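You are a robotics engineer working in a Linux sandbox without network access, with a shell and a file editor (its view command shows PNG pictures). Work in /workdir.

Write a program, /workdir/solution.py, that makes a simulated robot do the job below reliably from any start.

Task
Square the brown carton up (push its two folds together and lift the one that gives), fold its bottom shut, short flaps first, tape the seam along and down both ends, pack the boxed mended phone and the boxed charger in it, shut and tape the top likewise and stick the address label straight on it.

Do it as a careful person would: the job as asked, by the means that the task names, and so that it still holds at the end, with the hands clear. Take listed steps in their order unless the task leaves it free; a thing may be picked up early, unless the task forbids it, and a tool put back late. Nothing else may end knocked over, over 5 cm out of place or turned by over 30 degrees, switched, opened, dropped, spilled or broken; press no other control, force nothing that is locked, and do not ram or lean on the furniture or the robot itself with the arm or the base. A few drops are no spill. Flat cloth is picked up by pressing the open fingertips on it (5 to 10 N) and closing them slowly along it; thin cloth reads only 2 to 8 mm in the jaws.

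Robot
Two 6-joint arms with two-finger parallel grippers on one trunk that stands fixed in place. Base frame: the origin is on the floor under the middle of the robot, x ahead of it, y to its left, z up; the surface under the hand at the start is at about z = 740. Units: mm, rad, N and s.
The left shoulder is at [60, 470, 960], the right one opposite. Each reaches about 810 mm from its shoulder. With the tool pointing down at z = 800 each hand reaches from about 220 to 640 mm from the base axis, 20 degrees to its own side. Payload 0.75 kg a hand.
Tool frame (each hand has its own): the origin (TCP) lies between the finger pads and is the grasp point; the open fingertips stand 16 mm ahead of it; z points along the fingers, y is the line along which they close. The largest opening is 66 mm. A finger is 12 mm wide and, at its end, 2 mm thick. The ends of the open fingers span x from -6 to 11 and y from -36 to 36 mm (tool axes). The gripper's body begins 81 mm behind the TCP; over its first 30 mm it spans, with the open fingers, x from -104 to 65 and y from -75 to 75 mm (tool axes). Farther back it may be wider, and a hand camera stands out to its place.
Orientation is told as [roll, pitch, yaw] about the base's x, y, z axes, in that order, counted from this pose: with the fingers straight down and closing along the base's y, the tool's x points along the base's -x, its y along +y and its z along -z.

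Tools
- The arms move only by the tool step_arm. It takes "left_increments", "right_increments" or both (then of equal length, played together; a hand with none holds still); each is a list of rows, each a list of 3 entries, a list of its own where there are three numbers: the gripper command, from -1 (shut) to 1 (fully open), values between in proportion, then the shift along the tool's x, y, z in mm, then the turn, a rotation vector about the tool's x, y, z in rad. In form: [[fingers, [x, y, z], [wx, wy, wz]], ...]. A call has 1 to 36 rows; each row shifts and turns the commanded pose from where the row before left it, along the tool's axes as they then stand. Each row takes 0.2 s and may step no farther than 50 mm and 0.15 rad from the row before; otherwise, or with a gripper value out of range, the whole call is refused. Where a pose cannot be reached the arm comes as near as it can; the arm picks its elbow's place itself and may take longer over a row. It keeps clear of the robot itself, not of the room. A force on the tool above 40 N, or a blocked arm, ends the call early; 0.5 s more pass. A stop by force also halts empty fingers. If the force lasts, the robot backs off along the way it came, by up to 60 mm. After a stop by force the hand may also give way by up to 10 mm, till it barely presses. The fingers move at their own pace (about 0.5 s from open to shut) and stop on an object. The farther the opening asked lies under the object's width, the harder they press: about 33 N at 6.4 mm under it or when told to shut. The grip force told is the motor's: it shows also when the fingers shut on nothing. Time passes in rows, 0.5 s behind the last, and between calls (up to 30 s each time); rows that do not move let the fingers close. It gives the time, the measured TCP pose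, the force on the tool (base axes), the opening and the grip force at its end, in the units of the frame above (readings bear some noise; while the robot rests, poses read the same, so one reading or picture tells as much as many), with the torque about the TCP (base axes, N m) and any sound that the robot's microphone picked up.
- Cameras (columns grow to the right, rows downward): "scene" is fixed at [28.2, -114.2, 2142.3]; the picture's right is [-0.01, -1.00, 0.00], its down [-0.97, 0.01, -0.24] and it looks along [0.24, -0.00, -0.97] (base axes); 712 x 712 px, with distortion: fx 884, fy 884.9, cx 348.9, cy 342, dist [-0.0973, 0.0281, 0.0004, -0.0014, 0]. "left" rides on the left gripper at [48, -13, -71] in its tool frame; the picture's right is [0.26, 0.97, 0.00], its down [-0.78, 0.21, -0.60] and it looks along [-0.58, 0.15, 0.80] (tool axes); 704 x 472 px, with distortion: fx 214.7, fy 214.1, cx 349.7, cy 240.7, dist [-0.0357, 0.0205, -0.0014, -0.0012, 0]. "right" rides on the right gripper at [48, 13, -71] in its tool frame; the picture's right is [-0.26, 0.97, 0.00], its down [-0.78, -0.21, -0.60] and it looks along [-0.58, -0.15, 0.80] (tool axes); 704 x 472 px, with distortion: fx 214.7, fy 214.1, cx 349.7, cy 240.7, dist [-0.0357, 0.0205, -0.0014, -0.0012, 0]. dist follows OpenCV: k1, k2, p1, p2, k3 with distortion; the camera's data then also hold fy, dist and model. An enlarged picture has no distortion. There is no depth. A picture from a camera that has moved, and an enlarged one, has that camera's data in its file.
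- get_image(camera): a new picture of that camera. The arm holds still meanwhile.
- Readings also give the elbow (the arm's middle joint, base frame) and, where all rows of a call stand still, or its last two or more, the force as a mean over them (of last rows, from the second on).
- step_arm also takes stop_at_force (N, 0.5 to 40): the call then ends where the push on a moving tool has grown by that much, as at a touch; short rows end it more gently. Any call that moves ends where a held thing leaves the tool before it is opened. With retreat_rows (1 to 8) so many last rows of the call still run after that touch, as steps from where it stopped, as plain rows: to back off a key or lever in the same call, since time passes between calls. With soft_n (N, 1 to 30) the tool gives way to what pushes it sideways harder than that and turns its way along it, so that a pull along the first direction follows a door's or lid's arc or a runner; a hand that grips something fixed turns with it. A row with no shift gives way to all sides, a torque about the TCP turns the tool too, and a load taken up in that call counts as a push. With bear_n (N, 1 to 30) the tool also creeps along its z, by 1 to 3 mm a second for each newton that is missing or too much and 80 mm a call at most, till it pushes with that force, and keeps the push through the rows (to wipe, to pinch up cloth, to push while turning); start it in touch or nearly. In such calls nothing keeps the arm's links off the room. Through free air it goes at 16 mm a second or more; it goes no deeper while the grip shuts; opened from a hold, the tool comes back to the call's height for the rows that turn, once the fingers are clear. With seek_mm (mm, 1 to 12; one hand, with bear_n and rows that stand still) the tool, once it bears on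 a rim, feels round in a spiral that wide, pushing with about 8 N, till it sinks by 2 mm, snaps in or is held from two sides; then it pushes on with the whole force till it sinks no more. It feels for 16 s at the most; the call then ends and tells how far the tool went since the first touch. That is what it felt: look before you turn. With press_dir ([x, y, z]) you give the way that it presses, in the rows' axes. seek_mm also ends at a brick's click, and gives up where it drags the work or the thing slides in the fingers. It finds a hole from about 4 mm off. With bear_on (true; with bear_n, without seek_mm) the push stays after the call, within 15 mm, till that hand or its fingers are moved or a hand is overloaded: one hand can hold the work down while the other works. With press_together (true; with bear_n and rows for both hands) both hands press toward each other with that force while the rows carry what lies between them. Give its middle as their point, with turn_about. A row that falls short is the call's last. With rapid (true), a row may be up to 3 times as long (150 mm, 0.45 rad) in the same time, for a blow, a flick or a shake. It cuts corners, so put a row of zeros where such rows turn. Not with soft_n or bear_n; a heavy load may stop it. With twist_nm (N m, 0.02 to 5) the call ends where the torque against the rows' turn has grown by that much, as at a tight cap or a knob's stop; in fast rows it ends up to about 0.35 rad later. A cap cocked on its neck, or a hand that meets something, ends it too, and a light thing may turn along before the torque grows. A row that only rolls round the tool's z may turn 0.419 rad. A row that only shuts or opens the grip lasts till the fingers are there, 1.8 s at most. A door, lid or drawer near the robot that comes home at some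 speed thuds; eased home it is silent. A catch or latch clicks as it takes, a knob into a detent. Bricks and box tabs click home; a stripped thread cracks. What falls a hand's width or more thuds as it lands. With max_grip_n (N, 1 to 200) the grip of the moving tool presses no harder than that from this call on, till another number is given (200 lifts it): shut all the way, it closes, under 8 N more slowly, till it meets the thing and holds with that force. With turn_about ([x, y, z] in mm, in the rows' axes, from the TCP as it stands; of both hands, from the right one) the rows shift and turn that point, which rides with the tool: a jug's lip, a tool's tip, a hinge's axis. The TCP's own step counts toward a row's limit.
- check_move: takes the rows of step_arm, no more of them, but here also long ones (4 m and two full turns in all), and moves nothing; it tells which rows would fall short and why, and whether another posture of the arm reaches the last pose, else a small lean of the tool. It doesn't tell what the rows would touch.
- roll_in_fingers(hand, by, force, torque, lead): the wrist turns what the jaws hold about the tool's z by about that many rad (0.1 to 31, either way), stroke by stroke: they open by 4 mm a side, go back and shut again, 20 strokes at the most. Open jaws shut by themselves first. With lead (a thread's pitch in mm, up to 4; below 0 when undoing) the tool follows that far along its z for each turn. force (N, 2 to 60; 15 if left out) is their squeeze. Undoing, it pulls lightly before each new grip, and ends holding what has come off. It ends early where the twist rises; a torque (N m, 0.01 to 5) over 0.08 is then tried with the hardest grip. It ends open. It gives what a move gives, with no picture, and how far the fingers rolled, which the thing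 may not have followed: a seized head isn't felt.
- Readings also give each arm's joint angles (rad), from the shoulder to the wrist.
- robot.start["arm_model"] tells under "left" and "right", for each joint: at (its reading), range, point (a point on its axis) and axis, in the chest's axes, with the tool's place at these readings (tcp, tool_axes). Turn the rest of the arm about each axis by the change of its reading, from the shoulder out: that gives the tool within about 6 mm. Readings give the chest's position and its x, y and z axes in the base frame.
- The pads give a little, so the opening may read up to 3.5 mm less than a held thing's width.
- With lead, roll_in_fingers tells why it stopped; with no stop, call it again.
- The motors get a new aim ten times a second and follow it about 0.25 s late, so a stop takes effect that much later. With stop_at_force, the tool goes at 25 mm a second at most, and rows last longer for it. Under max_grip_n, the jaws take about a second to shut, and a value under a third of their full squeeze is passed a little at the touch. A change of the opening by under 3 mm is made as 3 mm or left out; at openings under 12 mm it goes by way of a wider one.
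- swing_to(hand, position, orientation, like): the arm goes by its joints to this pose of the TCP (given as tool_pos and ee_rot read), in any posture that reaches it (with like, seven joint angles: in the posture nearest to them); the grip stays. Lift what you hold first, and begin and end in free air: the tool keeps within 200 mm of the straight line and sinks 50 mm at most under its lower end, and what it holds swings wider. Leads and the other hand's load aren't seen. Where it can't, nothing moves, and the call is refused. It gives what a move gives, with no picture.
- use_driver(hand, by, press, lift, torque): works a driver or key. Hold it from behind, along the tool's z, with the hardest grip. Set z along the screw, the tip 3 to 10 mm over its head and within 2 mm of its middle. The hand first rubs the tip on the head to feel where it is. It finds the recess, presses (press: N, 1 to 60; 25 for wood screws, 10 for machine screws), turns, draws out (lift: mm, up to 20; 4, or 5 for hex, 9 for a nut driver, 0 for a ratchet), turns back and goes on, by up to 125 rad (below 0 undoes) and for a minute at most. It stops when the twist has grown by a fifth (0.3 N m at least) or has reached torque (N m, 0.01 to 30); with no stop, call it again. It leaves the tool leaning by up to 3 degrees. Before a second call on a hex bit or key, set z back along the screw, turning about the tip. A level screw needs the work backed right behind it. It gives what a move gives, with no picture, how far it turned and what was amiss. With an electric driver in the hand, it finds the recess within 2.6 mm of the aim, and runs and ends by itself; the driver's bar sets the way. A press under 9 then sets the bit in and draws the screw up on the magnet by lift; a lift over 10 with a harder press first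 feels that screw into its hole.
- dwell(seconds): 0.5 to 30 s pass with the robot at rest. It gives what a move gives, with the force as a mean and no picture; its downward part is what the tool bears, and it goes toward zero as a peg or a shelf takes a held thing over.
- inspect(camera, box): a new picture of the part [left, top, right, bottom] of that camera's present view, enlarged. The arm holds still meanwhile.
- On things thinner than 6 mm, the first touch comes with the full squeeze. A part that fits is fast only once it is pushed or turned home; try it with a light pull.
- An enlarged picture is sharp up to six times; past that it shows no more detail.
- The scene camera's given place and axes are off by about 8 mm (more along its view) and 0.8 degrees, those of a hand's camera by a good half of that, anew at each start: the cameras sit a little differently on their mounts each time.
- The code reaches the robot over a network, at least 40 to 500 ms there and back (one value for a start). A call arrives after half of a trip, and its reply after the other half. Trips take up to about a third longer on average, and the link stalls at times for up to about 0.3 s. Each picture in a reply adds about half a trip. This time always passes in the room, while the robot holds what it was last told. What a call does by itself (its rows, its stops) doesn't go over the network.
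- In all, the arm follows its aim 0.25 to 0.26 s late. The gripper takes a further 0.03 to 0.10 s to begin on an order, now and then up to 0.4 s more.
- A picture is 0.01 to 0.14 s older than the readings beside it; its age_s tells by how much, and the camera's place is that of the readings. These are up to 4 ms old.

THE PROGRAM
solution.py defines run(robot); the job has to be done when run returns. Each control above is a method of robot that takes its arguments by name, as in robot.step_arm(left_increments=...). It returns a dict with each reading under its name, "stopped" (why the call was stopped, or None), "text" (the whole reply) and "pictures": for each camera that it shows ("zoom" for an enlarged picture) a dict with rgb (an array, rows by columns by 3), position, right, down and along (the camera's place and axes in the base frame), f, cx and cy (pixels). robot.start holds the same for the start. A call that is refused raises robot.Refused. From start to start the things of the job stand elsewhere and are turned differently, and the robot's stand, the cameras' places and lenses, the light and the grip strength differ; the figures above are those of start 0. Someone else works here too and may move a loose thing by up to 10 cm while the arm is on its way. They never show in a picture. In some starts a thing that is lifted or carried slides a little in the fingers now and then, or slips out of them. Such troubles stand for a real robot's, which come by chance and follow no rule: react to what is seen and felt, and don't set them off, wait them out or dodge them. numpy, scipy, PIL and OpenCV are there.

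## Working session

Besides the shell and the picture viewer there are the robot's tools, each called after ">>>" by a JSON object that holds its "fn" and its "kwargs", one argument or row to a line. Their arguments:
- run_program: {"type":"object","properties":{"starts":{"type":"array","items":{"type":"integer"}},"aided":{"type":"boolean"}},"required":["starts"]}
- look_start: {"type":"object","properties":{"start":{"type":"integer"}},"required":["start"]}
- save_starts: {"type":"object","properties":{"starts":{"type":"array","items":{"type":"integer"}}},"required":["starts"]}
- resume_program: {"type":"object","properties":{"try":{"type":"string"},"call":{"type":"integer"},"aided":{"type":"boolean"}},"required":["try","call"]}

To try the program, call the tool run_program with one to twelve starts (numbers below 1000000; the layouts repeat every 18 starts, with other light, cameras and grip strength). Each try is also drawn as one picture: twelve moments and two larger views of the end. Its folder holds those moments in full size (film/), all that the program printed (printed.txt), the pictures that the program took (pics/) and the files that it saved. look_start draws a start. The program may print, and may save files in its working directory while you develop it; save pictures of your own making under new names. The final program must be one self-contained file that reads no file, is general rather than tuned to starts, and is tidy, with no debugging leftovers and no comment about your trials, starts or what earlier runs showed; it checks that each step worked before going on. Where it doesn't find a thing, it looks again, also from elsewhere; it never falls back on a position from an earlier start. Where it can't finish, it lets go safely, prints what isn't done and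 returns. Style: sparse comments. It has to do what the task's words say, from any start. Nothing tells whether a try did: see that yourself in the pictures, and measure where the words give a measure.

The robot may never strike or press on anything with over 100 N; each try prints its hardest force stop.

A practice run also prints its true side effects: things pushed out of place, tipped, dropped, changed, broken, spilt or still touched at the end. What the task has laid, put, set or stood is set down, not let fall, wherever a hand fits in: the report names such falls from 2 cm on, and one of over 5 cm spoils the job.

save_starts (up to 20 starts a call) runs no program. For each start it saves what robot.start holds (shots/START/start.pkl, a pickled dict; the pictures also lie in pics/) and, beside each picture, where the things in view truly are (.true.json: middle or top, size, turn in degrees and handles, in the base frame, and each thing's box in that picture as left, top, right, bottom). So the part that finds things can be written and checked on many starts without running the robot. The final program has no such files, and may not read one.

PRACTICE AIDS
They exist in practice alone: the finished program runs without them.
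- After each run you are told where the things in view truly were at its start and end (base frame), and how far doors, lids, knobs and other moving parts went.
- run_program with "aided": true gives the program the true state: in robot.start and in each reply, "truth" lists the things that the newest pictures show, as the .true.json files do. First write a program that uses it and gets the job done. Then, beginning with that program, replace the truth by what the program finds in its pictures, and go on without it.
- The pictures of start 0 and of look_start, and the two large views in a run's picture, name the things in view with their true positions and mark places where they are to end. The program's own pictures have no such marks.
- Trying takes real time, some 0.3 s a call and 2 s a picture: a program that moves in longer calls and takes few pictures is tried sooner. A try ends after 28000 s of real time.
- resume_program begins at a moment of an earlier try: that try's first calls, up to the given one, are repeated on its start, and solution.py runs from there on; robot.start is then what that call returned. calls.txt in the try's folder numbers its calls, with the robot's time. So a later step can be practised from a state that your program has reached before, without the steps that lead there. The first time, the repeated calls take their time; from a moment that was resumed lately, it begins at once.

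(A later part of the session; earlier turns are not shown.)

```bash
cd /workdir; cat runs/111_start58/log.txt | cut -c1-220 | head -90; ls runs/111_start58 | head -40
```

```text
0 ==== STEP 0 find the things
1 step 20 t5 l[221 571 1140] e[-2 1 1] F[3 1 2] Ty-0.10 g65.9 r[222 -571 1140] e[-0 -1 1] F[2 -0 5] Ty0.10 g65.9  
4 step 20 t9 l[445 194 1096] e[-2 1 10] F[-8 6 -5] Ty-0.10 g65.9 r[238 -221 1076] e[0 1 5] F[0 0 2] Ty0.09 g65.9  
7 step 15 t13 l[436 212 982] e[2 -1 8] F[6 -1 -1] Ty0.05 g65.9 r[242 -112 930] e[2 2 8] F[0 0 2] Ty-0.04 g65.9  
10 step 26 t19 l[331 424 922] e[2 -2 4] F[4 1 -2] Ty-0.04 g65.9 r[412 -262 1082] e[1 -0 6] F[-6 -5 -3] Ty-0.09 g65.9  
13 step 17 t24 l[451 338 981] e[2 -1 7] F[-5 0 -0] Ty-0.14 g65.9 r[448 -131 1103] e[1 -0 10] F[-7 -3 -3] Ty0.04 g65.9  
16 step 18 t28 l[379 114 1002] e[2 -0 8] F[6 -1 -2] Ty-0.02 g65.9 r[440 -307 957] e[2 1 7] F[5 -0 -0] Ty0.04 g65.9  
19 step 24 t34 l[446 130 1111] e[-1 -0 11] F[1 0 -2] Ty0.09 g65.9 r[334 -422 985] e[0 2 4] F[4 -2 -3] Ty0.01 g65.9  
22 step 15 t37 l[253 124 1052] e[1 1 6] F[2 -6 0] Ty0.06 g65.9 r[376 -134 967] e[3 2 10] F[1 -1 -4] Ty0.05 g65.9  
25 step 12 t41 l[281 165 990] e[1 -1 7] F[-1 4 -1] Ty-0.03 g65.9 r[332 -413 1106] e[-1 0 4] F[5 -0 2] Ty-0.04 g65.9  
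28 step 19 t45 l[221 570 1142] e[-1 0 3] F[2 -0 -2] Ty-0.12 g65.9 r[221 -571 1140] e[-2 -1 0] F[2 0 -3] Ty-0.14 g65.9  
50 SEE survey L(503,-56,-83) th2.7 charger [382 106 755] sc0.39 err[1 3 0 -0] phone [347 249 765] sc0.55 err[-1 4 0 0] [446 -467 769] 10 n1 t0 sc0.70 true[444 -471 769] 10 tilt0 [486 171 815] 9 sc0.83 err[-0 4 0 0] front
50 DONE L(503,-56,-83) th2.7
50 ==== STEP 1 make room
53 SEE item phone [347 249 765] sc0.52 err[-1 4 0 0] 3.8s
56 SEE item charger [382 106 755] sc0.39 err[1 3 0 -0] 3.3s
57 step 23 t100 l[383 113 880] e[1 -0 0] F[-5 5 -1] Ty0.07 g65.9  
58 step 2 t101 l[382 112 840] e[-0 -0 1] F[0 -1 1] Ty0.13 g65.9  
60 SEE confirm charger[58] 0.0s
61 step 6 t103 l[382 112 772] e[0 -1 2] F[-0 -4 4] Ty0.03 g65.9  
62 step 1 t105 l[382 112 771] e[0 -1 1] F[-3 2 8] Ty-0.28 g48.6  
63 step 7 t107 l[381 112 838] e[-1 -1 -2] F[-1 0 -4] Ty-0.13 g48.6  
64 step 10 t110 l[381 143 1167] e[-0 -1 -1] F[0 0 -4] Ty-0.08 g48.6  
65 step 21 t114 l[531 56 815] e[0 -1 0] F[-8 6 0] Ty0.11 g48.6  
67 SEE held_item [-2 0 -1] [-0 1 -0] sc0.80 0.3s
68 step 6 t117 l[530 52 779] e[1 -6 11] F[3 -3 14] Ty0.43 g48.6  
69 step 1 t118 l[525 45 779] e[-4 -13 10] F[4 -10 8] Ty0.19 g64.4  
70 step 3 t119 l[526 53 838] e[-3 -4 -0] F[0 0 -4] Ty-0.16 g65.9  
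71 step 17 t124 l[293 451 1105] e[-1 -0 -0] F[3 -2 2] Ty-0.17 g65.9  
72 step 7 t126 l[216 579 1139] e[0 -2 -1] F[2 1 -2] Ty-0.15 g65.9  
74 SEE item charger [523 57 755] sc0.75 err[2 6 -7 0] 0.0s
74 DONE L(503,-56,-83) th2.7
74 ==== STEP 2 square the carton up
75 SEE carton L(503,-56,-83) th2.4 sc0.79 err[0 4 0] true th2.0 0.7s
76 step 1 t128 l[214 581 1139] e[-1 -1 -1] F[-2 0 -1] Ty-0.08 g0.0  
77 step 20 t133 l[617 179 1178] e[1 1 2] F[-5 3 0] Ty0.01 g0.0  
79 step 15 t138 l[485 23 817] e[1 -0 1] F[-5 7 1] Ty-0.11 g0.0  
81 step 1 t140 r[227 -566 1139] e[-1 0 -2] F[-0 -0 1] Ty0.05 g0.0  
82 step 21 t145 r[525 -228 822] e[1 1 -0] F[-6 -2 1] Ty0.10 g0.0  
84 SEE confirm carton[78] 0.1s
85 step 6 t148 l[486 22 769] e[1 -1 7] F[-4 5 10] Ty-0.02 g0.0 r[523 -229 768] e[-2 -0 -0] F[-3 -2 10] Ty0.04 g0.0  
86 step 19 t152 l[366 -24 769] e[10 6 7] F[2 7 9] Ty-0.20 g0.0 r[365 -284 768] e[1 -1 0] F[6 2 3] Ty0.10 g0.0  
87 step 6 t154 l[355 -30 815] e[-1 -0 -1] F[-0 0 -2] Ty-0.07 g0.0 r[364 -282 823] e[-1 2 1] F[-1 -0 -5] Ty-0.09 g0.0  
88 step 17 t158 l[607 208 1186] e[-1 -2 -0] F[5 -4 1] Ty0.01 g0.0  
90 step 20 t164 l[215 581 1141] e[-0 -1 -0] F[3 1 2] Ty-0.14 g0.0  
92 step 15 t168 r[226 -565 1142] e[-1 1 2] F[2 1 -3] Ty-0.12 g0.0  
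96 SEE carton L(379,-105,-90) th2.7 sc0.72 err[0 4 -0] true th2.0 8.1s
97 step 26 t183 l[619 267 1115] e[-0 -0 1] F[-6 2 1] Ty-0.05 g0.0  
99 step 11 t187 l[380 21 825] e[0 -1 1] F[-5 4 0] Ty-0.08 g0.0  
101 step 1 t189 r[226 -565 1138] e[-1 1 -2] F[-2 0 -3] Ty-0.05 g65.9  
102 step 13 t193 r[378 -351 832] e[-0 -1 -0] F[1 1 3] Ty0.07 g65.9  
104 SEE confirm carton[71] 0.1s
105 step 8 t196 l[389 11 794] e[9 -12 33] F[-8 9 24] Ty0.23 g0.0 r[377 -165 781] e[-2 -0 -2] F[0 1 1] Ty0.10 g65.9  
106 step 5 t198 l[392 7 797] e[12 -17 36] F[1 -0 4] Ty-0.04 g0.0 r[377 -165 775] e[-2 0 -8] F[-3 -2 3] Ty-0.02 g65.9  stopped in row 5 (left hand): the force on the tool passed its limit at 42 N (the readings are from af
106 FAILED stopped in row 5 (left hand): the force on the tool passed its limit at 42 N (the readings are from after the stop); the commanded pose is now the measured one check:333<play:361<play:2509<follow:387<both:393<
108 step 8 t201 l[393 7 876] e[1 0 -2] F[0 -0 -4] Ty-0.12 g0.0  
110 step 8 t204 r[377 -165 856] e[0 -0 1] F[-1 -0 -3] Ty-0.05 g65.9  
111 step 11 t206 l[571 194 1139] e[0 1 -1] F[6 -2 -0] Ty0.05 g0.0  
113 step 25 t213 l[215 582 1142] e[0 -0 1] F[3 1 3] Ty-0.12 g0.0  
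115 step 19 t218 r[227 -566 1141] e[-1 0 1] F[2 0 3] Ty-0.12 g65.9  
117 SEE carton L(390,-116,-91) th2.0 sc0.68 err[0 10 0] true th2.0 0.7s
118 step 28 t226 l[389 -27 817] e[1 1 2] F[-4 5 2] Ty0.08 g0.0  
120 step 1 t228 r[226 -565 1139] e[-1 1 -2] F[-1 -0 -0] Ty-0.08 g0.0  
121 step 15 t232 r[387 -290 820] e[-2 -1 -1] F[1 1 2] Ty0.06 g0.0  
123 SEE confirm carton[85] 0.1s
124 step 5 t234 l[389 -29 769] e[0 -1 7] F[-6 8 14] Ty0.12 g0.0 r[386 -291 768] e[-2 -2 0] F[-2 -3 14] Ty0.26 g0.0  
125 step 4 t236 l[371 -21 769] e[9 1 7] F[7 -3 8] Ty0.06 g0.0 r[368 -285 768] e[3 -1 0] F[6 -0 5] Ty0.09 g0.0  
126 step 6 t238 l[362 -23 813] e[-1 -1 -2] F[-1 -1 -4] Ty-0.10 g0.0 r[365 -283 821] e[-0 0 0] F[-0 0 -3] Ty-0.09 g0.0  
127 step 27 t244 l[215 581 1142] e[0 -1 1] F[3 1 2] Ty-0.14 g0.0  
129 step 15 t248 r[227 -567 1142] e[-1 -1 1] F[-0 0 -2] Ty-0.12 g0.0  
131 SEE carton L(370,-116,-90) th2.6 sc0.87 err[1 4 -0] true th2.0 0.7s
132 step 26 t256 l[615 252 1115] e[-1 -0 1] F[-5 2 -0] Ty-0.03 g0.0  
134 step 11 t260 l[371 10 825] e[0 -1 1] F[-4 5 1] Ty-0.11 g0.0  
136 step 1 t262 r[226 -565 1139] e[-1 1 -2] F[-0 0 2] Ty0.07 g65.9  
137 step 12 t265 r[367 -360 832] e[-1 1 -0] F[1 -0 3] Ty0.11 g65.9  
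139 SEE confirm carton[87] 0.1s
140 step 8 t268 l[371 11 764] e[1 -1 2] F[-3 4 4] Ty0.08 g0.0 r[367 -178 781] e[-2 -2 -2] F[-1 -0 1] Ty0.06 g65.9  
141 step 5 t269 l[372 9 761] e[2 -3 12] F[-12 18 21] Ty0.18 g0.7 r[368 -176 775] e[-1 0 5] F[-2 -6 20] Ty0.33 g65.9  
142 step 1 t270 l[369 12 772] e[-1 1 -3] F[4 -5 -3] Ty-0.12 g0.0 r[369 -175 794] e[-0 1 -1] F[0 -1 -3] Ty-0.08 g65.9  
143 step 7 t272 l[370 13 772] e[-1 2 -3] F[3 -4 -3] Ty-0.13 g0.0 r[367 -360 793] e[-2 1 0] F[4 0 -3] Ty-0.12 g65.9  
144 step 6 t274 l[370 5 755] e[-0 0 1] F[-5 6 2] Ty-0.03 g0.0 r[369 -352 772] e[-0 -0 -1] F[-3 -1 3] Ty0.10 g65.9  
145 step 5 t276 l[374 1 754] e[4 10 -0] F[-10 25 13] Ty0.27 g0.0 r[371 -348 771] e[3 -16 -1] F[-7 -21 10] Ty0.02 g66.2  
146 step 31 t282 l[374 8 752] e[4 3 1] F[1 4 4] Ty-0.19 g0.0 r[374 -203 916] e[5 -2 5] F[-2 -5 6] Ty-0.08 g65.9  
147 step 13 t286 r[374 -194 920] e[4 -0 8] F[-4 -6 9] Ty0.02 g65.2  
148 step 9 t288 l[372 144 921] e[0 -1 0] F[5 -2 -2] Ty-0.11 g0.0  
149 step 6 t290 r[374 -160 917] e[4 2 10] F[0 -3 9] Ty-0.09 g65.9  
150 step 16 t294 r[373 -135 912] e[4 2 10] F[0 -4 9] Ty-0.06 g13.0  
151 step 12 t297 r[373 -143 912] e[4 3 10] F[6 3 6] Ty0.06 g12.6  
152 step 19 t301 r[371 -72 871] e[1 1 2] F[-4 -6 2] Ty0.11 g13.3  
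153 dwel 0 t326 l[370 147 926] e[-1 2 4] F[2 -0 -1] Ty0.02 g0.0 r[371 -69 871] e[1 4 2] F[-1 -3 5] Ty0.03 g13.3  
calls.txt
film
film.png
log.txt
mark_1.pkl
mark_10.pkl
mark_11.pkl
mark_12.pkl
mark_13.pkl
mark_14.pkl
mark_15.pkl
mark_16.pkl
mark_17.pkl
mark_18.pkl
mark_19.pkl
mark_2.pkl
mark_3.pkl
mark_4.pkl
mark_5.pkl
mark_6.pkl
mark_7.pkl
mark_8.pkl
mark_9.pkl
pics
printed.txt
record.pkl
solution.py
```

```bash
cd /workdir; cat src/d_plan.py
```

```text
# ---------------------------------------------------------------- planning

Layout = namedtuple('Layout', 'flat items gun label boxes front clutter')
Spots = namedtuple('Spots', 'flat stood bottom taped flipped pack top')
SPLAYED, SHUT, LABEL_ASIDE, LABEL_SKEWS = (-20, -20), (90, 90), 28, (0, -10, -20)
ALL_GRASPS = [(way_round, tilt) for tilt in (12, 25, 38) for way_round in (0, 180)]
PLAIN_GRASPS = ALL_GRASPS[:2]
PREFERRED = Spots(flat=Lying(365, -120, -90, FLAT_ANGLE),
                  stood=Standing(380, -110, -90, RIM_ON_FLAPS),
                  bottom=Standing(375, -150, 2, RIM_ON_FLAPS),
                  taped=Standing(375, -150, 2, RIM_ON_FLAPS, SHUT, SHUT),
                  flipped=Standing(380, -110, 0, RIM_UPRIGHT),
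                  pack=Standing(340, 0, -90, RIM_UPRIGHT, longs=SPLAYED),
                  top=Standing(385, -150, 1, RIM_UPRIGHT))


def shortfall(value, wanted, unit_):
    return (np.maximum(wanted - value, 0) / unit_) ** 2


class Planner:
    """Chooses where on the table each stage is done, so that the hands reach it and keep off things."""

    def __init__(self, rig, layout):
        self.arm, self.layout = rig.arm, layout
        self.boxes = dict(layout.boxes, platform=PLATFORM, **gun_boxes(layout.gun))
        self.swept, self.room = [], None

    def way(self, side, way, load=None, skip=(), more=(), room=20):
        """The cost of a hand's way: little room in the joints, or little room to things."""
        arm = self.arm[side]
        q = max(arm.along(way), key=lambda q: joint_margin(q).min())
        balls = arm.balls(q, way[0].grip, load).reshape(-1, 4)
        self.swept.append(balls)
        boxes = [box for name, box in self.boxes.items() if name not in skip] + list(more)
        return shortfall(joint_margin(q).min(), 0.25, 0.08) + shortfall(gaps_to(boxes, balls), room, 8).sum()

    def ways(self, pairs):
        return sum(self.way(side, way) for side, way in zip(SIDES, zip(*pairs)))

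    def bodies(self, hulls):
        balls = np.vstack([outline(hull) for hull in hulls])
        self.swept.append(balls)
        return shortfall(gaps_to(self.boxes.values(), balls), 20, 6).sum()

    def rests(self, carton, overhang):
        near = outline(carton.hull(), 999)[:, 0].min()
        return self.bodies([carton.hull()]) + shortfall(near, self.layout.front - overhang, 8)

    def choose(self, options, cost, liking=0.3):
        """The cheapest option, with a liking for the early ones, and its cost."""
        mark = len(self.swept)
        best = options[np.argmin([cost(option) + liking * k for k, option in enumerate(options)])]
        del self.swept[mark:]
        return best, cost(best)

    def drag_grasp(self, flat, goal):
        return self.choose([(az, tilt, mount) for tilt, az, mount in product((33, 20, 45), (-70, -50, -90, -20, 0), (1, -1))],
                           lambda grasp: self.ways([drag_poses(flat.towards(goal, t), grasp) for t in (0, 0.5, 1)]), 0.05)

    def fold_mount(self, flat):
        return self.choose((1, -1), lambda mount: self.ways([fold_poses(flat, *k, mount)
                                                             for k in [(FLAT_ANGLE, -20, 28, 12)] + RAISING[3::3]]))

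    def swivel_mount(self, side, carton, goal, flap):
        return self.choose((1, -1), lambda mount: self.way(side, [swivel_pose(carton, goal, flap, mount, t, 60 * (t in (0, 1)))[0]
                                                                  for t in np.linspace(0, 1, 5)]))

    def label_skew(self, carton):
        label, place = self.layout.label, carton.at(0, LABEL_ASIDE, CARD)
        costs = [self.way('left', [label_pose(label.p, label.R[:, 0], skew, *k, 0) for k in ((-30, 50, 30), (15, 0, 15))],
                          skip=FEEDER_BOXES)
                 + self.way('left', [label_pose(place, carton.u, skew, *k, 24, -0.6) for k in ((15, 70), (15, 5), (-30, 30))])
                 + abs(skew) / 40 for skew in LABEL_SKEWS]
        return LABEL_SKEWS[np.argmin(costs)], min(costs)

    def squaring(self, flat):
        slide = [self.layout.flat.towards(flat, t) for t in (0.5, 1)]
        return (self.fold_mount(flat)[1] + self.rests(flat, 35) + self.bodies([k.hull() for k in slide]) / 4
                + self.way('right', [top_pose(flat, 100, 10, 12, 1), top_pose(flat, 100, 10, 12), top_pose(flat, 131, 8)]))

    def standing(self, flat, stood):
        poses, hulls = standing_way(flat._replace(angle=90), stood)
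        return self.ways(poses) + self.bodies(hulls[3:-2:2])

    def shorts(self, carton):
        return self.ways([short_poses(carton, *k) for k in ((0, 60, 35), (0, -12, 20), (90,), (170,))]) + self.rests(carton, 10)

    def swivel(self, side, carton, goal, flap):
        hulls = [swivel_pose(carton, goal, flap, 1, t)[1] for t in np.linspace(0, 1, 7)[1:-1]]
        near = min(outline(hull, 999)[:, 0].min() for hull in hulls)
        return self.swivel_mount(side, carton, goal, flap)[1] + self.bodies(hulls) + shortfall(near, self.layout.front - 40, 8)

    def sealing(self, carton):
        way = [roller_pose(carton, SQUARE_HOLD, *k, yaw=-1) for k in TAPING]
        stretch = max(norm((pose.p - SHOULDER['right'])[:2]) for pose in way)
        return (self.ways([long_poses(carton, *k) for k in ((-20, 55, 45), (0, -12, 20), (90,))]) + self.rests(carton, 30)
                + self.way('left', [hold_pose(carton, 58), hold_pose(carton), hold_pose(carton, aside=True)])
                + self.way('right', way, gun_balls(), skip=GUN_BOXES) + shortfall(-stretch, -585, 7))

    def flipping(self, taped, flipped):
        poses, hulls = flipping_way(taped, flipped)
        return (self.ways(poses) + self.bodies(hulls[3:-2:2]) + self.rests(flipped._replace(longs=SPLAYED), 10)
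                + self.ways([splay_poses(flipped, *k) for k in SPLAYING[::3]]))

    def packing(self, carton):
        way = [item_grasp(Box(carton.at(*k), turn(Z, carton.az + 90), ITEMS['phone'] / 2), *PLAIN_GRASPS[0])[0]
               for k in ((-18, 0, 115), (38, 0, -70))]
        return (self.shorts(carton) + self.way('left', way, skip=ITEMS)
                + sum(self.grasp(name, self.boxes[name], [carton.hull()])[1] for name in ITEMS if name in self.boxes))

    def labelling(self, carton):
        return (self.sealing(carton) + self.label_skew(carton)[1]
                + self.way('right', [dab_pose(carton, a, LABEL_ASIDE, 40) for a in (-40, 40)]))

    def packed(self, stage):
        """A stage's cost when the items no longer lie on the table."""
        def cost(*spots):
            boxes, self.boxes = self.boxes, {name: box for name, box in self.boxes.items() if name not in ITEMS}
            total, self.boxes = stage(*spots), boxes
            return total
        return cost

    def stages(self):
        """Each stage's cost, with the spots that it depends on."""
        return [(self.squaring, 0), (self.standing, 0, 1), (self.shorts, 1), (lambda a, b: self.swivel('right', a, b, 0), 1, 2),
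                (self.sealing, 2), (lambda a, b: a.off(b) / 20, 2, 3), (self.flipping, 3, 4),
                (lambda a, b: self.swivel('left', a._replace(longs=SPLAYED), b.facing(90), 1), 4, 5),
                (self.packing, 5), (self.packed(lambda a, b: self.swivel('left', a.facing(90), b, 1)), 5, 6),
                (self.packed(self.labelling), 6)]

    def improve(self, spots, steps, span):
        spots, known = list(spots), {}

        def cost(k, spot):
            trial = spots[:k] + [spot] + spots[k + 1:]
            total = (spot.off(PREFERRED[k]) / 100) ** 2 + ((spot.az - PREFERRED[k].az) / 15) ** 2
            for i, (stage, *needs) in enumerate(self.stages()):
                if k in needs:
                    key = (i, *[trial[n] for n in needs])
                    if key not in known:
                        known[key] = stage(*key[1:])
                    total += known[key]
            self.swept.clear()
            return total

        for step, k in product(steps, range(len(spots))):
            spot, offsets = spots[k], np.arange(-span, span + 1) * step
            spot = min([spot._replace(x=spot.x + dx, y=spot.y + dy) for dx in (0, step, -step) for dy in offsets],
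                       key=lambda s: cost(k, s))
            spots[k] = min([spot._replace(az=spot.az + d) for d in (0, 2.5, -2.5)], key=lambda s: cost(k, s))
        return Spots(*spots)

    def grasp(self, name, item, more, options=PLAIN_GRASPS):
        def cost(option):
            pose = item_grasp(item, *option)[0]
            return (self.way('left', [moved(pose, Z * 70), pose], skip=[name], more=more, room=10)
                    + 0.5 * (1 + pose.R[:, 0] @ heading(-20)) + overhung)
        overhung = shortfall(gaps_to([self.boxes['label']], outline(item._replace(centre=item.centre + Z * 50), 15))[0], 9, 5)
        return self.choose(options, cost)

    def pulling(self, name, item, hull):
        """A fingertip's way that drags the item to where the fingers have room to take it."""
        others = [box for other, box in self.boxes.items() if other != name] + [hull]

        def way(shift):
            top = item.centre + Z * item.half[2] - unit(shift) * 6
            return self.choose([nudging_way('left', top, shift, *k) for k in product((15, 0, 28), (1, -1))],
                               lambda way: self.way('left', way, skip=[name], more=[hull], room=10))

        def cost(shift):
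            midway, place = (item._replace(centre=item.centre + shift * t) for t in (0.5, 1))
            gaps = np.r_[gaps_to(others, outline(midway, 15)), gaps_to(others, outline(place, 15)) - 8,
                         gaps_to([place], self.layout.clutter) + 8]
            return way(shift)[1] + shortfall(gaps, 0, 4).sum() + self.grasp(name, place, [hull])[1]
        return way(self.choose([heading(az) * far for far in (25, 45, 70) for az in range(0, 360, 30)], cost, 0.02)[0])[0]

    def parking(self, name, item, carton):
        """Where an item is out of the work's way; where it lies, if that will do."""
        others = [box for other, box in self.boxes.items() if other != name]
        if gaps_to([item], self.room)[0] > 12 and self.grasp(name, item, [carton.hull()])[1] < 3:
            return item
        best = np.inf, None
        places = [item._replace(centre=vec(x, y, item.centre[2]), R=turn(Z, az))
                  for x, y, az in product(range(210, 560, 15), range(60, 480, 15), (0, -30, -60, -90, 30, 60))]
        for place in sorted(places, key=lambda place: norm(place.centre - item.centre)):
            cost = norm(place.centre - item.centre) / 100
            if cost > best[0]:
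                break
            needs = [place._replace(half=half) for half in (place.half + 7, vec(25, 50, place.half[2]))]
            if gaps_to(needs, self.layout.clutter).min() > 2:
                cost += shortfall(gaps_to(others, np.vstack([outline(box, 15) for box in needs])), 15, 6).sum()
                if cost < best[0]:
                    cost += shortfall(gaps_to([place], self.room)[0], 20, 12)
                if cost < best[0]:
                    best = min(best, (cost + self.grasp(name, place, [carton.hull()])[1], place), key=lambda k: k[0])
        if best[1] is None:
            raise Failed(f'no room to set the {name} aside')
        return best[1]

    def gun_way(self, way, hull, load=None):
        strain = max(self.arm['right'].strain(q).max() for q in self.arm['right'].along(way))
        return self.way('right', way, load, GUN_BOXES, [hull], 10) + shortfall(-strain, -12, 0.3)

    def gun_room(self, balls, hull):
        return shortfall(gaps_to([hull] + [box for name, box in self.boxes.items() if name not in GUN_BOXES], balls), 0, 8).sum()

    def liftable(self, gun, hull):
        costs = [self.gun_way(lift_way(place), hull, gun_balls()) for place in (gun, self.layout.gun)]
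        return gun.R[2, 2] > 0.5 and costs[0] < costs[1] + 3

    def homing(self, gun, hull):
        def cost(way):
            hanging = np.array([(*pose.p - Z * down, radius) for pose in way[3:10] for down, radius in ((150, 75), (240, 40))])
            return self.gun_way(way, hull) + self.gun_room(hanging, hull) / 3
        return self.choose([homing_way(gun, self.layout.gun, mount, tilt, detour)
                            for tilt, detour, mount in product((0, 20, -20), (0, 1), (1, -1))], cost, 0.1)

    def tipping(self, gun, hull):
        """The hand's way that tips the gun off its edge, onto its plate if there is room for that."""
        def way(side):
            return self.choose([tipping_way(gun, side, *k) for k in product((20, 35, 5), (1, -1))],
                               lambda way: self.gun_way(way, hull))

        def cost(side):
            return way(side)[1] + self.gun_room(gun_balls(gun) * (1, 1, 0, 1) + (*Z * (TABLE + 29) + side * 75, 0), hull)
        return way(self.choose([-gun.R[:, 2], gun.R[:, 2]], cost, 1)[0])

    def leading(self, gun, hull):
        return (self.tipping if on_edge(gun) else self.homing)(gun, hull)

    def dragging(self, gun, hull):
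        """A fingertip's way that drags the gun to where its handle can be taken."""
        top = gun.p + gun.R @ ROLL + Z * (54 if on_edge(gun) else 28)

        def way(shift):
            return self.choose([nudging_way('right', top, shift, *k) for k in product((15, 25, 38), (1, -1))],
                               lambda way: self.gun_way(way, hull))

        def cost(shift):
            swept = np.vstack([gun_balls(gun._replace(p=gun.p + shift * t)) for t in (0.33, 0.67, 1)])
            return way(shift)[1] + self.gun_room(swept, hull) + self.leading(gun._replace(p=gun.p + shift), hull)[1]
        return way(self.choose([heading(az) * far for far in (80, 160, 240, 320) for az in range(0, 360, 30)],
                               cost, 0.03)[0])[0]

    def arrange(self):
        """The carton's spots, and the items' places meanwhile."""
        spots = self.improve(self.improve(PREFERRED, (40, 40), 4), (20, 20, 10), 1)
        for stage, *needs in self.stages()[:9]:
            stage(*[spots[n] for n in needs])
        room = np.vstack(self.swept)
        self.room = room[room[:, 2] - room[:, 3] < TABLE + 80]
        for name in ('phone', 'charger'):
            self.boxes[name] = self.parking(name, self.layout.items[name], spots.pack)
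        spots = self.improve(spots, (10, 10, 10), 1)
        return spots, {name: self.boxes.pop(name) for name in ITEMS}
```

View /workdir/runs/111_start58/film.png

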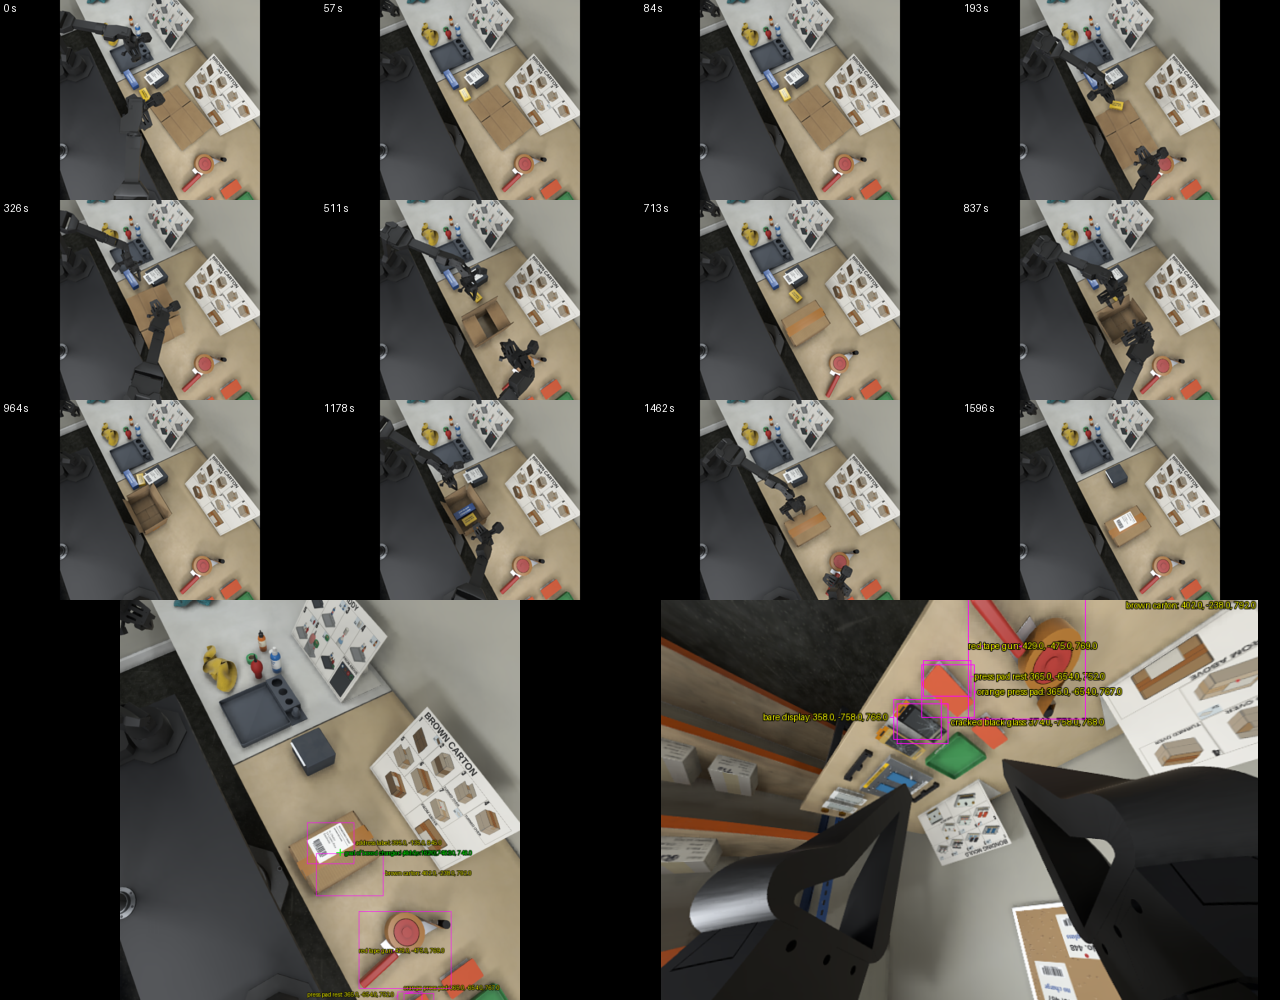

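```bash
cd /workdir; cat src/c_things.py
```

```text
# ------------------------------------------------------------------ things

CARD, FLAP, FLAT_TOP, FLAT_ANGLE = 3.6, 75.5, 12.6, 2
HALF_LONG, HALF_WIDE, HALF_HIGH = 110.0, 75.0, 50.5
RIM_UPRIGHT = TABLE + 2 * HALF_HIGH + 1.5
RIM_ON_FLAPS = TABLE + 2 * HALF_HIGH + FLAP
FLOOR = TABLE + 8
ITEMS = {'charger': vec(85, 50, 30), 'phone': vec(140, 45, 50)}
LABEL, LABEL_HEIGHT, FEEDER_BOXES = vec(115, 76.5), 75.0, ('feeder', 'label')

# The gun's axes: from the handle's end towards the head, towards the roll, and off the side plate.
ROLLER, ROLL, GRASP = vec(295, -33.5, 0), vec(190, 26, 0), vec(112, 0, 0)
PLATE = np.c_[[(301, -28), (294, -38), (250, -28), (116, -16), (116, 39), (221, 39), (301, -28)], [-28] * 7]
GUN_WEIGHT, GUN_BOXES = 4.3, ('gun', 'roll')
# How it can lie (on its plate, overturned, on edge roll down or up), the height of its roll and a red spot on it.
GUN_RESTS = [(np.eye(3), 29, ROLL), (turn(Y, -4) @ turn(X, 180), 29, X * 65),
             (turn(Y, -20) @ turn(X, -90), 54.5, X * 65), (turn(Y, -7) @ turn(X, 90), 59.5, X * 65)]

Frame = namedtuple('Frame', 'p R')
SQUARE_HOLD = Frame(-DOWN @ GRASP, DOWN)


class Placed:
    """A carton's place on the table: u runs along its long walls, v across them."""

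    @property
    def u(self):
        return heading(self.az)

    @property
    def v(self):
        return heading(self.az + 90)

    def at(self, along, aside=0, up=0):
        return vec(self.x, self.y, self.level + up) + self.u * along + self.v * aside

    def towards(self, goal, t):
        x, y, az = (1 - t) * vec(*self[:3]) + t * vec(*goal[:3])
        return self._replace(x=x, y=y, az=az)

    def off(self, other):
        return max(np.hypot(self.x - other.x, self.y - other.y), 2 * abs(wrap(self.az - other.az, 180)))


class Lying(Placed, namedtuple('Lying', 'x y az angle')):
    """On the long wall whose middle is at x, y; the walls' angle is 2 when flat and 90 when square."""
    level = TABLE

    def facing(self, _):
        return self

    def fold(self, angle):
        c, s = cos_sin(angle)
        return self.at(HALF_LONG + 2 * HALF_WIDE * c, 0, 2 * HALF_WIDE * s)

    def hull(self):
        c, s = np.multiply(cos_sin(self.angle), HALF_WIDE)
        return Box(self.at(c, 0, s + 2), turn(Z, self.az),
                   vec(HALF_LONG + abs(c) + CARD * s / HALF_WIDE, HALF_HIGH + FLAP, s + CARD))


class Standing(Placed, namedtuple('Standing', 'x y az level shorts longs skew', defaults=((0, 0), (0, 0), 0))):
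    """On end, with the rim at level; the upper flaps' angles (-u, +u and -v, +v) are 0 upright and 90 shut."""

    def facing(self, az):
        """The same carton, with u taken the way that lies nearer to az."""
        order = 1 if abs(wrap(self.az - az)) <= 90 else -1
        return self._replace(az=az + wrap(self.az - az, 180), shorts=self.shorts[::order], longs=self.longs[::order])

    def hull(self):
        top = self.level + max(CARD, FLAP * cos_sin(min(self.shorts + self.longs, key=abs))[0] + 2)
        splay = max(0, -FLAP * cos_sin(min(self.longs))[1])
        return flat_box(self.x, self.y, self.az, 2 * (HALF_LONG + CARD), 2 * (HALF_WIDE + CARD + splay), top)


def on_edge(gun):
    return abs(gun.R[2, 2]) < 0.5


def gun_boxes(gun):
    return {'gun': Box(gun.p + gun.R @ vec(153.5, -15, 0), gun.R, vec(153.5, 31, 29)),
            'roll': Box(gun.p + gun.R @ ROLL, gun.R, vec(48, 53, 29))}


def gun_balls(held=SQUARE_HOLD):
    roll = [(*ROLL + heading(a) * 36 + Z * z, 21) for a in range(0, 360, 45) for z in (-13, 13)]
    head = [(s, t, z, 18) for s, t in ((262, -8), (293, -30)) for z in (-14, 14)]
    balls = np.array([(s, 0, 0, 16) for s in (10, 35, 60, 85)] + roll + head, float)
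    return np.c_[held.p + balls[:, :3] @ held.R.T, balls[:, 3]]


def box_balls(held, half):
    radius = half[1:].max()
    return np.array([(*held.p + held.R[:, 0] * s, radius * 1.2) for s in np.linspace(-1, 1, 5) * (half[0] - radius / 2)])


def feeder_boxes(label):
    return {'feeder': flat_box(*(label.p + label.R[:, 0] * 26)[:2], azimuth(label.R[:, 0]), 118, 120, label.p[2]),
            'label': Box(label.p - Z * 2, label.R, vec(*LABEL / 2 - 4, 2))}


def outline(box, spacing=30):
    """Points along a box's edges, as balls without a radius."""
    points = []
    for k in range(3):
        t = np.linspace(-1, 1, int(2 * box.half[k] / spacing) + 2)
        points += [np.roll(np.c_[t, np.full((len(t), 2), corner)], k, 1) for corner in product((-1, 1), repeat=2)]
    points = box.centre + np.vstack(points) * box.half @ box.R.T
    return np.c_[points, np.zeros(len(points))]


# -------------------------------------------------------------- hand poses

def held_pose(origin, axes, held, grip=None, push=ZERO):
    """The hand's pose that gives a held thing this place and these axes."""
    R = axes @ held.R.T
    return Pose(origin - R @ held.p, R, grip, push)


def drag_poses(flat, grasp, height=0, force=0):
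    """Both hands' fingertips on the flat carton; grasp tells how the left hand leans and is turned."""
    az, tilt, mount = grasp
    return (tip(flat.at(-80, 0, 9 + height), hand(lean(heading(az), tilt), heading(az), X * mount), -1.0, -Z * force),
            tip(flat.at(170, 0, FLAT_TOP + height), hand(lean(Y, 12), Y, X), -1.0, -Z * force))


def fold_poses(flat, angle, squeeze, left_lean, right_lean, mount):
    """The left fingertip on the table behind one fold, a right finger's pad against the other."""
    u = flat.u
    R = hand(lean(-u, right_lean), u, flat.v)
    pad = flat.fold(angle) + Z * np.interp(angle, (22, 60), (5, -1)) - u * (0.6 * squeeze - 2)
    return (tip(flat.at(0.4 * squeeze - HALF_LONG - 2), hand(lean(u, left_lean), u, flat.v * mount), -1.0),
            tip(pad + R[:, 1] * 33, R, 1.0))


# Walls' angle, how much closer than the folds the hands are sent, and the hands' leans.
RAISING = [(7, 28, 28, 12), (14, 28, 28, 14), (22, 24, 28, 16), (30, 20, 28, 16), (40, 14, 28, 16),
           (50, 10, 30, 16), (60, 7, 33, 15), (70, 6, 38, 14), (80, 5, 42, 13), (88, 5, 45, 12)]


def top_pose(flat, angle, press, tilt=-20, grip=-0.6):
    """The right fingertips on the upper long wall."""
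    R, gap = hand(lean(flat.u, tilt), flat.u, flat.v), 33 * (grip + 1)
    height = 2 * CARD - press + max(0, gap * R[2, 1])
    return tip(flat.fold(angle) - flat.u * 67 + Z * height - R[:, 1] * gap / 2, R, grip)


def clamp_poses(middle, axis, half, gap, back, closing, tilt):
    """Both hands' fingertips against two opposite walls; the left hand pushes along the axis."""
    c, s = cos_sin(tilt)
    return tuple(tip(middle - d * (half + CARD + gap + 6 * abs(s)), hand(d * c - back[0] * s, closing, back[1]), 0.3)
                 for d in (axis, -axis))


def carrying(pose, keys, hover, leave):
    """A way for both hands, with the carton's hull: hover, close in, clamp, carry, let go and leave."""
    (angle, height, t), (last_angle, last_height, last_t) = keys[0], keys[-1]
    return zip(*[pose(angle, height + rise, t, gap) for rise, gap in (hover, (0, hover[1]), (0, 10))],
               *[pose(*key, -6) for key in keys],
               *[pose(last_angle, last_height + rise, last_t, gap) for rise, gap in ((0, 10), leave)])


def carried(start, goal, t, height):
    x, y = (1 - t) * start[:2] + t * vec(goal.x, goal.y)
    return vec(x, y, TABLE + height)


def standing_way(tube, goal):
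    """The tube, clamped by its end walls and tipped so that its bottom comes up."""
    def pose(angle, height, t, gap):
        R = turn(Z, tube.az + t * (goal.az - tube.az)) @ turn(X, -angle)
        middle = carried(tube.at(HALF_WIDE * cos_sin(tube.angle)[0]), goal, t, height)
        back = R @ unit(Z - Y)
        return (clamp_poses(middle + R @ vec(0, -15, 25), R[:, 0], HALF_LONG, gap, (back, back), R @ (Y + Z), 10),
                Box(middle, R, vec(HALF_LONG + CARD, HALF_HIGH + FLAP, HALF_WIDE + CARD)))
    return carrying(pose, [(0, 78.6, 0), (0, 100, 0), (15, 135, 0.1), (30, 155, 0.3), (45, 165, 0.5), (60, 165, 0.7),
                           (75, 160, 0.9), (90, 140, 1), (90, 126, 1)], (40, 30), (30, 40))


def flipping_way(carton, goal):
    """The carton, clamped by its long walls and rolled over."""
    def pose(angle, height, t, gap):
        R = turn(Z, carton.az + t * (goal.az - carton.az)) @ turn(Y, -angle)
        middle, up = carried(carton.at(0), goal, t, height), R[:, 2]
        return (clamp_poses(middle - up * 5, -R[:, 1], HALF_WIDE, gap, (up, -up), R[:, 0], 12 - 24 * angle / 180),
                Box(middle - up * 36, R, vec(HALF_LONG + CARD, HALF_WIDE + CARD, 90)))
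    return carrying(pose, [(0, 126, 0), (0, 150, 0), (0, 195, 0), (15, 200, 0.1), (30, 200, 0.2), (45, 200, 0.3),
                           (90, 190, 0.6), (135, 165, 0.9), (160, 125, 1), (180, 69, 1), (180, 54, 1)], (40, 20), (40, 25))


def shifting_way(carton, goal):
    """The carton, clamped high on two walls and set down elsewhere."""
    def pose(_, height, t, gap):
        now = carton.towards(goal, t)
        axis, half = (now.u, HALF_LONG) if goal.az < -45 else (-now.v, HALF_WIDE)
        return clamp_poses(now.at(0, 0, height - 20), axis, half, gap, (Z, Z), across(axis), 12), now.hull()
    return carrying(pose, [(0, 0, 0), (0, 12, 0), (0, 12, 1), (0, 0, 1)], (40, 25), (40, 25))


def short_poses(carton, angle, radius=40, off=0):
    c, s = cos_sin(angle)
    tilt = np.interp(angle, [0, 90, 120, 150, 170], [32, 18, 12, 2, 0])
    return tuple(tip(carton.at(0, 20, -CARD) + out * HALF_LONG + (Z * c - out * s) * radius + (out * c + Z * s) * (4 + off),
                     hand(lean(-out, tilt) + carton.v * 0.18, carton.u, carton.v), -1.0) for out in (-carton.u, carton.u))


def long_poses(carton, angle, radius=46, off=0):
    c, s = cos_sin(angle)
    return tuple(tip(carton.at(0) + out * HALF_WIDE + (Z * c - out * s) * radius + (out * c + Z * s) * (5 + off),
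                     hand(lean(-out, 42), carton.v, carton.u), -1.0) for out in (carton.v, -carton.v))


def splay_poses(carton, aside, up, tilt):
    return tuple(tip(carton.at(0, 0, up) + out * aside, hand(lean(-out, tilt), carton.u, out), 0.3)
                 for out in (carton.v, -carton.v))


SPLAYING = [(60, 120, 25), (44, 90, 25), (44, 52, 25), (62, 52, 22), (89, 53, 12), (107, 45, 8), (118, 35, 8),
            (107, 45, 8), (89, 53, 12), (70, 95, 25)]


def swivel_pose(carton, goal, flap, mount, t, height=0, grip=-1.0, along=0):
    """A long flap (0: -v, 1: +v) pinched to drag the carton round to the goal: hand pose and its hull."""
    now = carton.towards(goal, t)
    out = now.v * (2 * flap - 1)
    c, s = cos_sin(carton.longs[flap])
    up = Z * c - out * s
    point = now.at(along) + out * (HALF_WIDE + CARD / 2) + up * (50 + height)
    return tip(point, hand(-up, out, across(out) * mount), grip), now.hull()


def item_grasp(item, way_round, tilt):
    """From above across the item's width: the hand's pose, and the item's place in that hand."""
    axes = turn(Z, azimuth(item.R[:, 0]) + way_round)
    pose = tip(item.centre + axes @ vec(10, 0, item.half[2] - 16), axes @ hand(lean(X, tilt), Y, X), 1.0)
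    return pose, Frame(pose.R.T @ (item.centre - pose.p), pose.R.T @ axes)


def item_pose(centre, axes, held):
    """The hand's pose for a held item; the fingers stay level even if it sits askew between them."""
    return held_pose(centre, axes @ spin(0, -np.arctan(held.R[1, 2] / held.R[1, 1])), held)


def hold_pose(carton, height=0, force=0, aside=False):
    """Two left fingertips on the long flaps: astride the seam, or beside it to let the roller by."""
    d = heading(carton.az + (-85 if aside else -42))
    point = carton.at(-20, 54, 7 + height) if aside else carton.at(-45, 0, 7 + height)
    return tip(point, hand(lean(d, 45), across(d), Z), 1.0, -(Z + carton.u * 0.15 * aside) * force)


# The gun's roll, pitch and yaw, and its roller's shift.
ROLLING = [(0, 0, 0), (0, 6, 0), (15, 14, 0), (30, 20, -4), (45, 24, -8), (55, 26, -12), (62, 28, -16),
           (65, 30, -20, -20, 10, 35)]
LIFTING = ROLLING + [(80, 50, -25, -70, 60, 100), (90, 75, -25, -110, 130, 170)]
LOWERING = [(80, 32, -22, -40, 40, 70)] + ROLLING[::-1]


def lift_way(gun, keys=LIFTING, held=SQUARE_HOLD):
    """Rolls the gun on its head, since it would swing in the fingers if it were held flat in the air."""
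    way = []
    for roll, pitch, yaw, *shift in keys:
        axes = gun.R @ turn(Z, yaw) @ turn(Y, pitch) @ turn(X, roll)
        low = 29 * abs(axes[2, 2]) + 12 * norm(axes[2, :2])
        roller = vec(*(gun.p + gun.R @ ROLLER)[:2], TABLE + low) + vec(*shift or ZERO)
        way.append(held_pose(roller - axes @ ROLLER, axes, held))
    return way


def dangle_pose(gun, along, mount, tilt=0, shift=ZERO):
    """The fingers from above on the handle, which turns between them as the gun is raised on its head."""
    s = unit(gun.R[:, 0] * (1, 1, 0))
    return Pose(gun.p + gun.R[:, 0] * along + shift, hand(lean(s, tilt), across(s), s * mount))


# The grip's advance, height and tilt: the head is swung forward, lands and is trailed, or the gun would jam upright.
LAYING = [(290, 290, 0), (290, 285, 24), (290, 246, 24), (205, 221, 24), (160, 209, 24), (115, 186, 22),
          (75, 151, 16), (42, 106, 8), (18, 61, 0), (6, 35, 0), (0, 5, 0)]


def homing_way(gun, home, mount, tilt, detour):
    """The hand stays upright: it lifts the handle until the gun hangs, turns it, and lays it on its plate at home."""
    out = (dangle_pose(gun, 55, mount).p - SHOULDER['right']) * (1, 1, 0)
    inwards = out * min(0, 460 / norm(out) - 1)
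    up = [dangle_pose(gun, 55, mount, tilt * (1 - t), (Z * 300 + inwards * t) * t) for t in np.linspace(0, 1, 4)]
    short = max(0, norm((home.p + home.R[:, 0] * 320 - SHOULDER['right'])[:2]) - 470)
    down = [dangle_pose(home, 37, mount * np.sign(gun.R[2, 2]), tilt, home.R[:, 0] * (ahead - short * (ahead > 10)) + Z * rise)
            for ahead, rise, tilt in LAYING]
    angle = wrap(azimuth(down[0].R[:, 1]) - azimuth(up[-1].R[:, 1]))
    angle -= 360 * detour * np.sign(angle)
    return up + [Pose(up[-1].p * (1 - t) + down[0].p * t, turn(Z, angle * t) @ up[-1].R) for t in np.arange(1, 6) / 6] + down


def tipping_way(gun, side, tilt, mount):
    """The handle of a gun that stands on edge, rolled to that side until the gun will fall."""
    pose, pivot = dangle_pose(gun, 45, mount, tilt, Z * 10), vec(*(gun.p + side * 27)[:2], TABLE)
    rolls = {angle: turn(np.cross(Z, side), angle) for angle in (0, 13, 26, 38)}
    return [Pose(pivot + R @ (pose.p - pivot) + Z * angle / 4, R @ pose.R) for angle, R in rolls.items()]


def nudging_way(side, point, shift, tilt, mount):
    """A shut fingertip comes down on a point, drags it by shift and leaves upwards."""
    out = heading(azimuth(point - SHOULDER[side]))
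    R = hand(lean(out, tilt), out, across(out) * mount)
    return [tip(point + offset, R, -1.0, -Z * force)
            for offset, force in ((Z * 75, 0), (Z * 7, 0), (ZERO, 10), (shift, 10), (shift, 0), (shift + Z * 70, 0))]


def roller_pose(carton, held, along, up, tilt, wring=0, push=ZERO, yaw=0):
    """The roller on the seam's line, with the gun hanging in the seam's plane; the hand is wrung on beyond that."""
    s = lean(carton.u, tilt)
    axes = turn(Z, yaw) @ np.c_[s, np.cross(-carton.v, s), -carton.v]
    pose = held_pose(carton.at(along, 0, up) - axes @ ROLLER, axes, held, -1.0, push)
    return pose._replace(R=turn(axes[:, 2], wring) @ pose.R)


TAPING = [(138, -25, 0), (138, -52, 0), (124, -52, 0, -20), (124, 24, 0),
          (30, 16, 3), (-50, 16, 16), (-108, 17, 22), (-122, 17, 45),
          (-133, 3, 62), (-134, -16, 63), (-124, -48, 56, 15), (-125, -49, 38, 15),
          (-142, -40, 40), (-150, 40, 55), (-100, 80, 55)]


def label_pose(centre, long_axis, skew, depth, height, pitch, grip=None):
    """The fingers one above the other at the label's free end, and turned by skew against it."""
    d = turn(Z, skew) @ long_axis
    R = turn(across(long_axis), pitch) @ hand(d, Z, across(d))
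    return tip(centre - long_axis * (LABEL[0] / 2 - 15) + d * (depth - 15) + Z * height, R, grip)


def dab_pose(carton, along, aside, height, force=0):
    return tip(carton.at(along, aside, 8 + height), hand(lean(carton.v, 25), carton.u, Z), -0.2, -Z * force)
```

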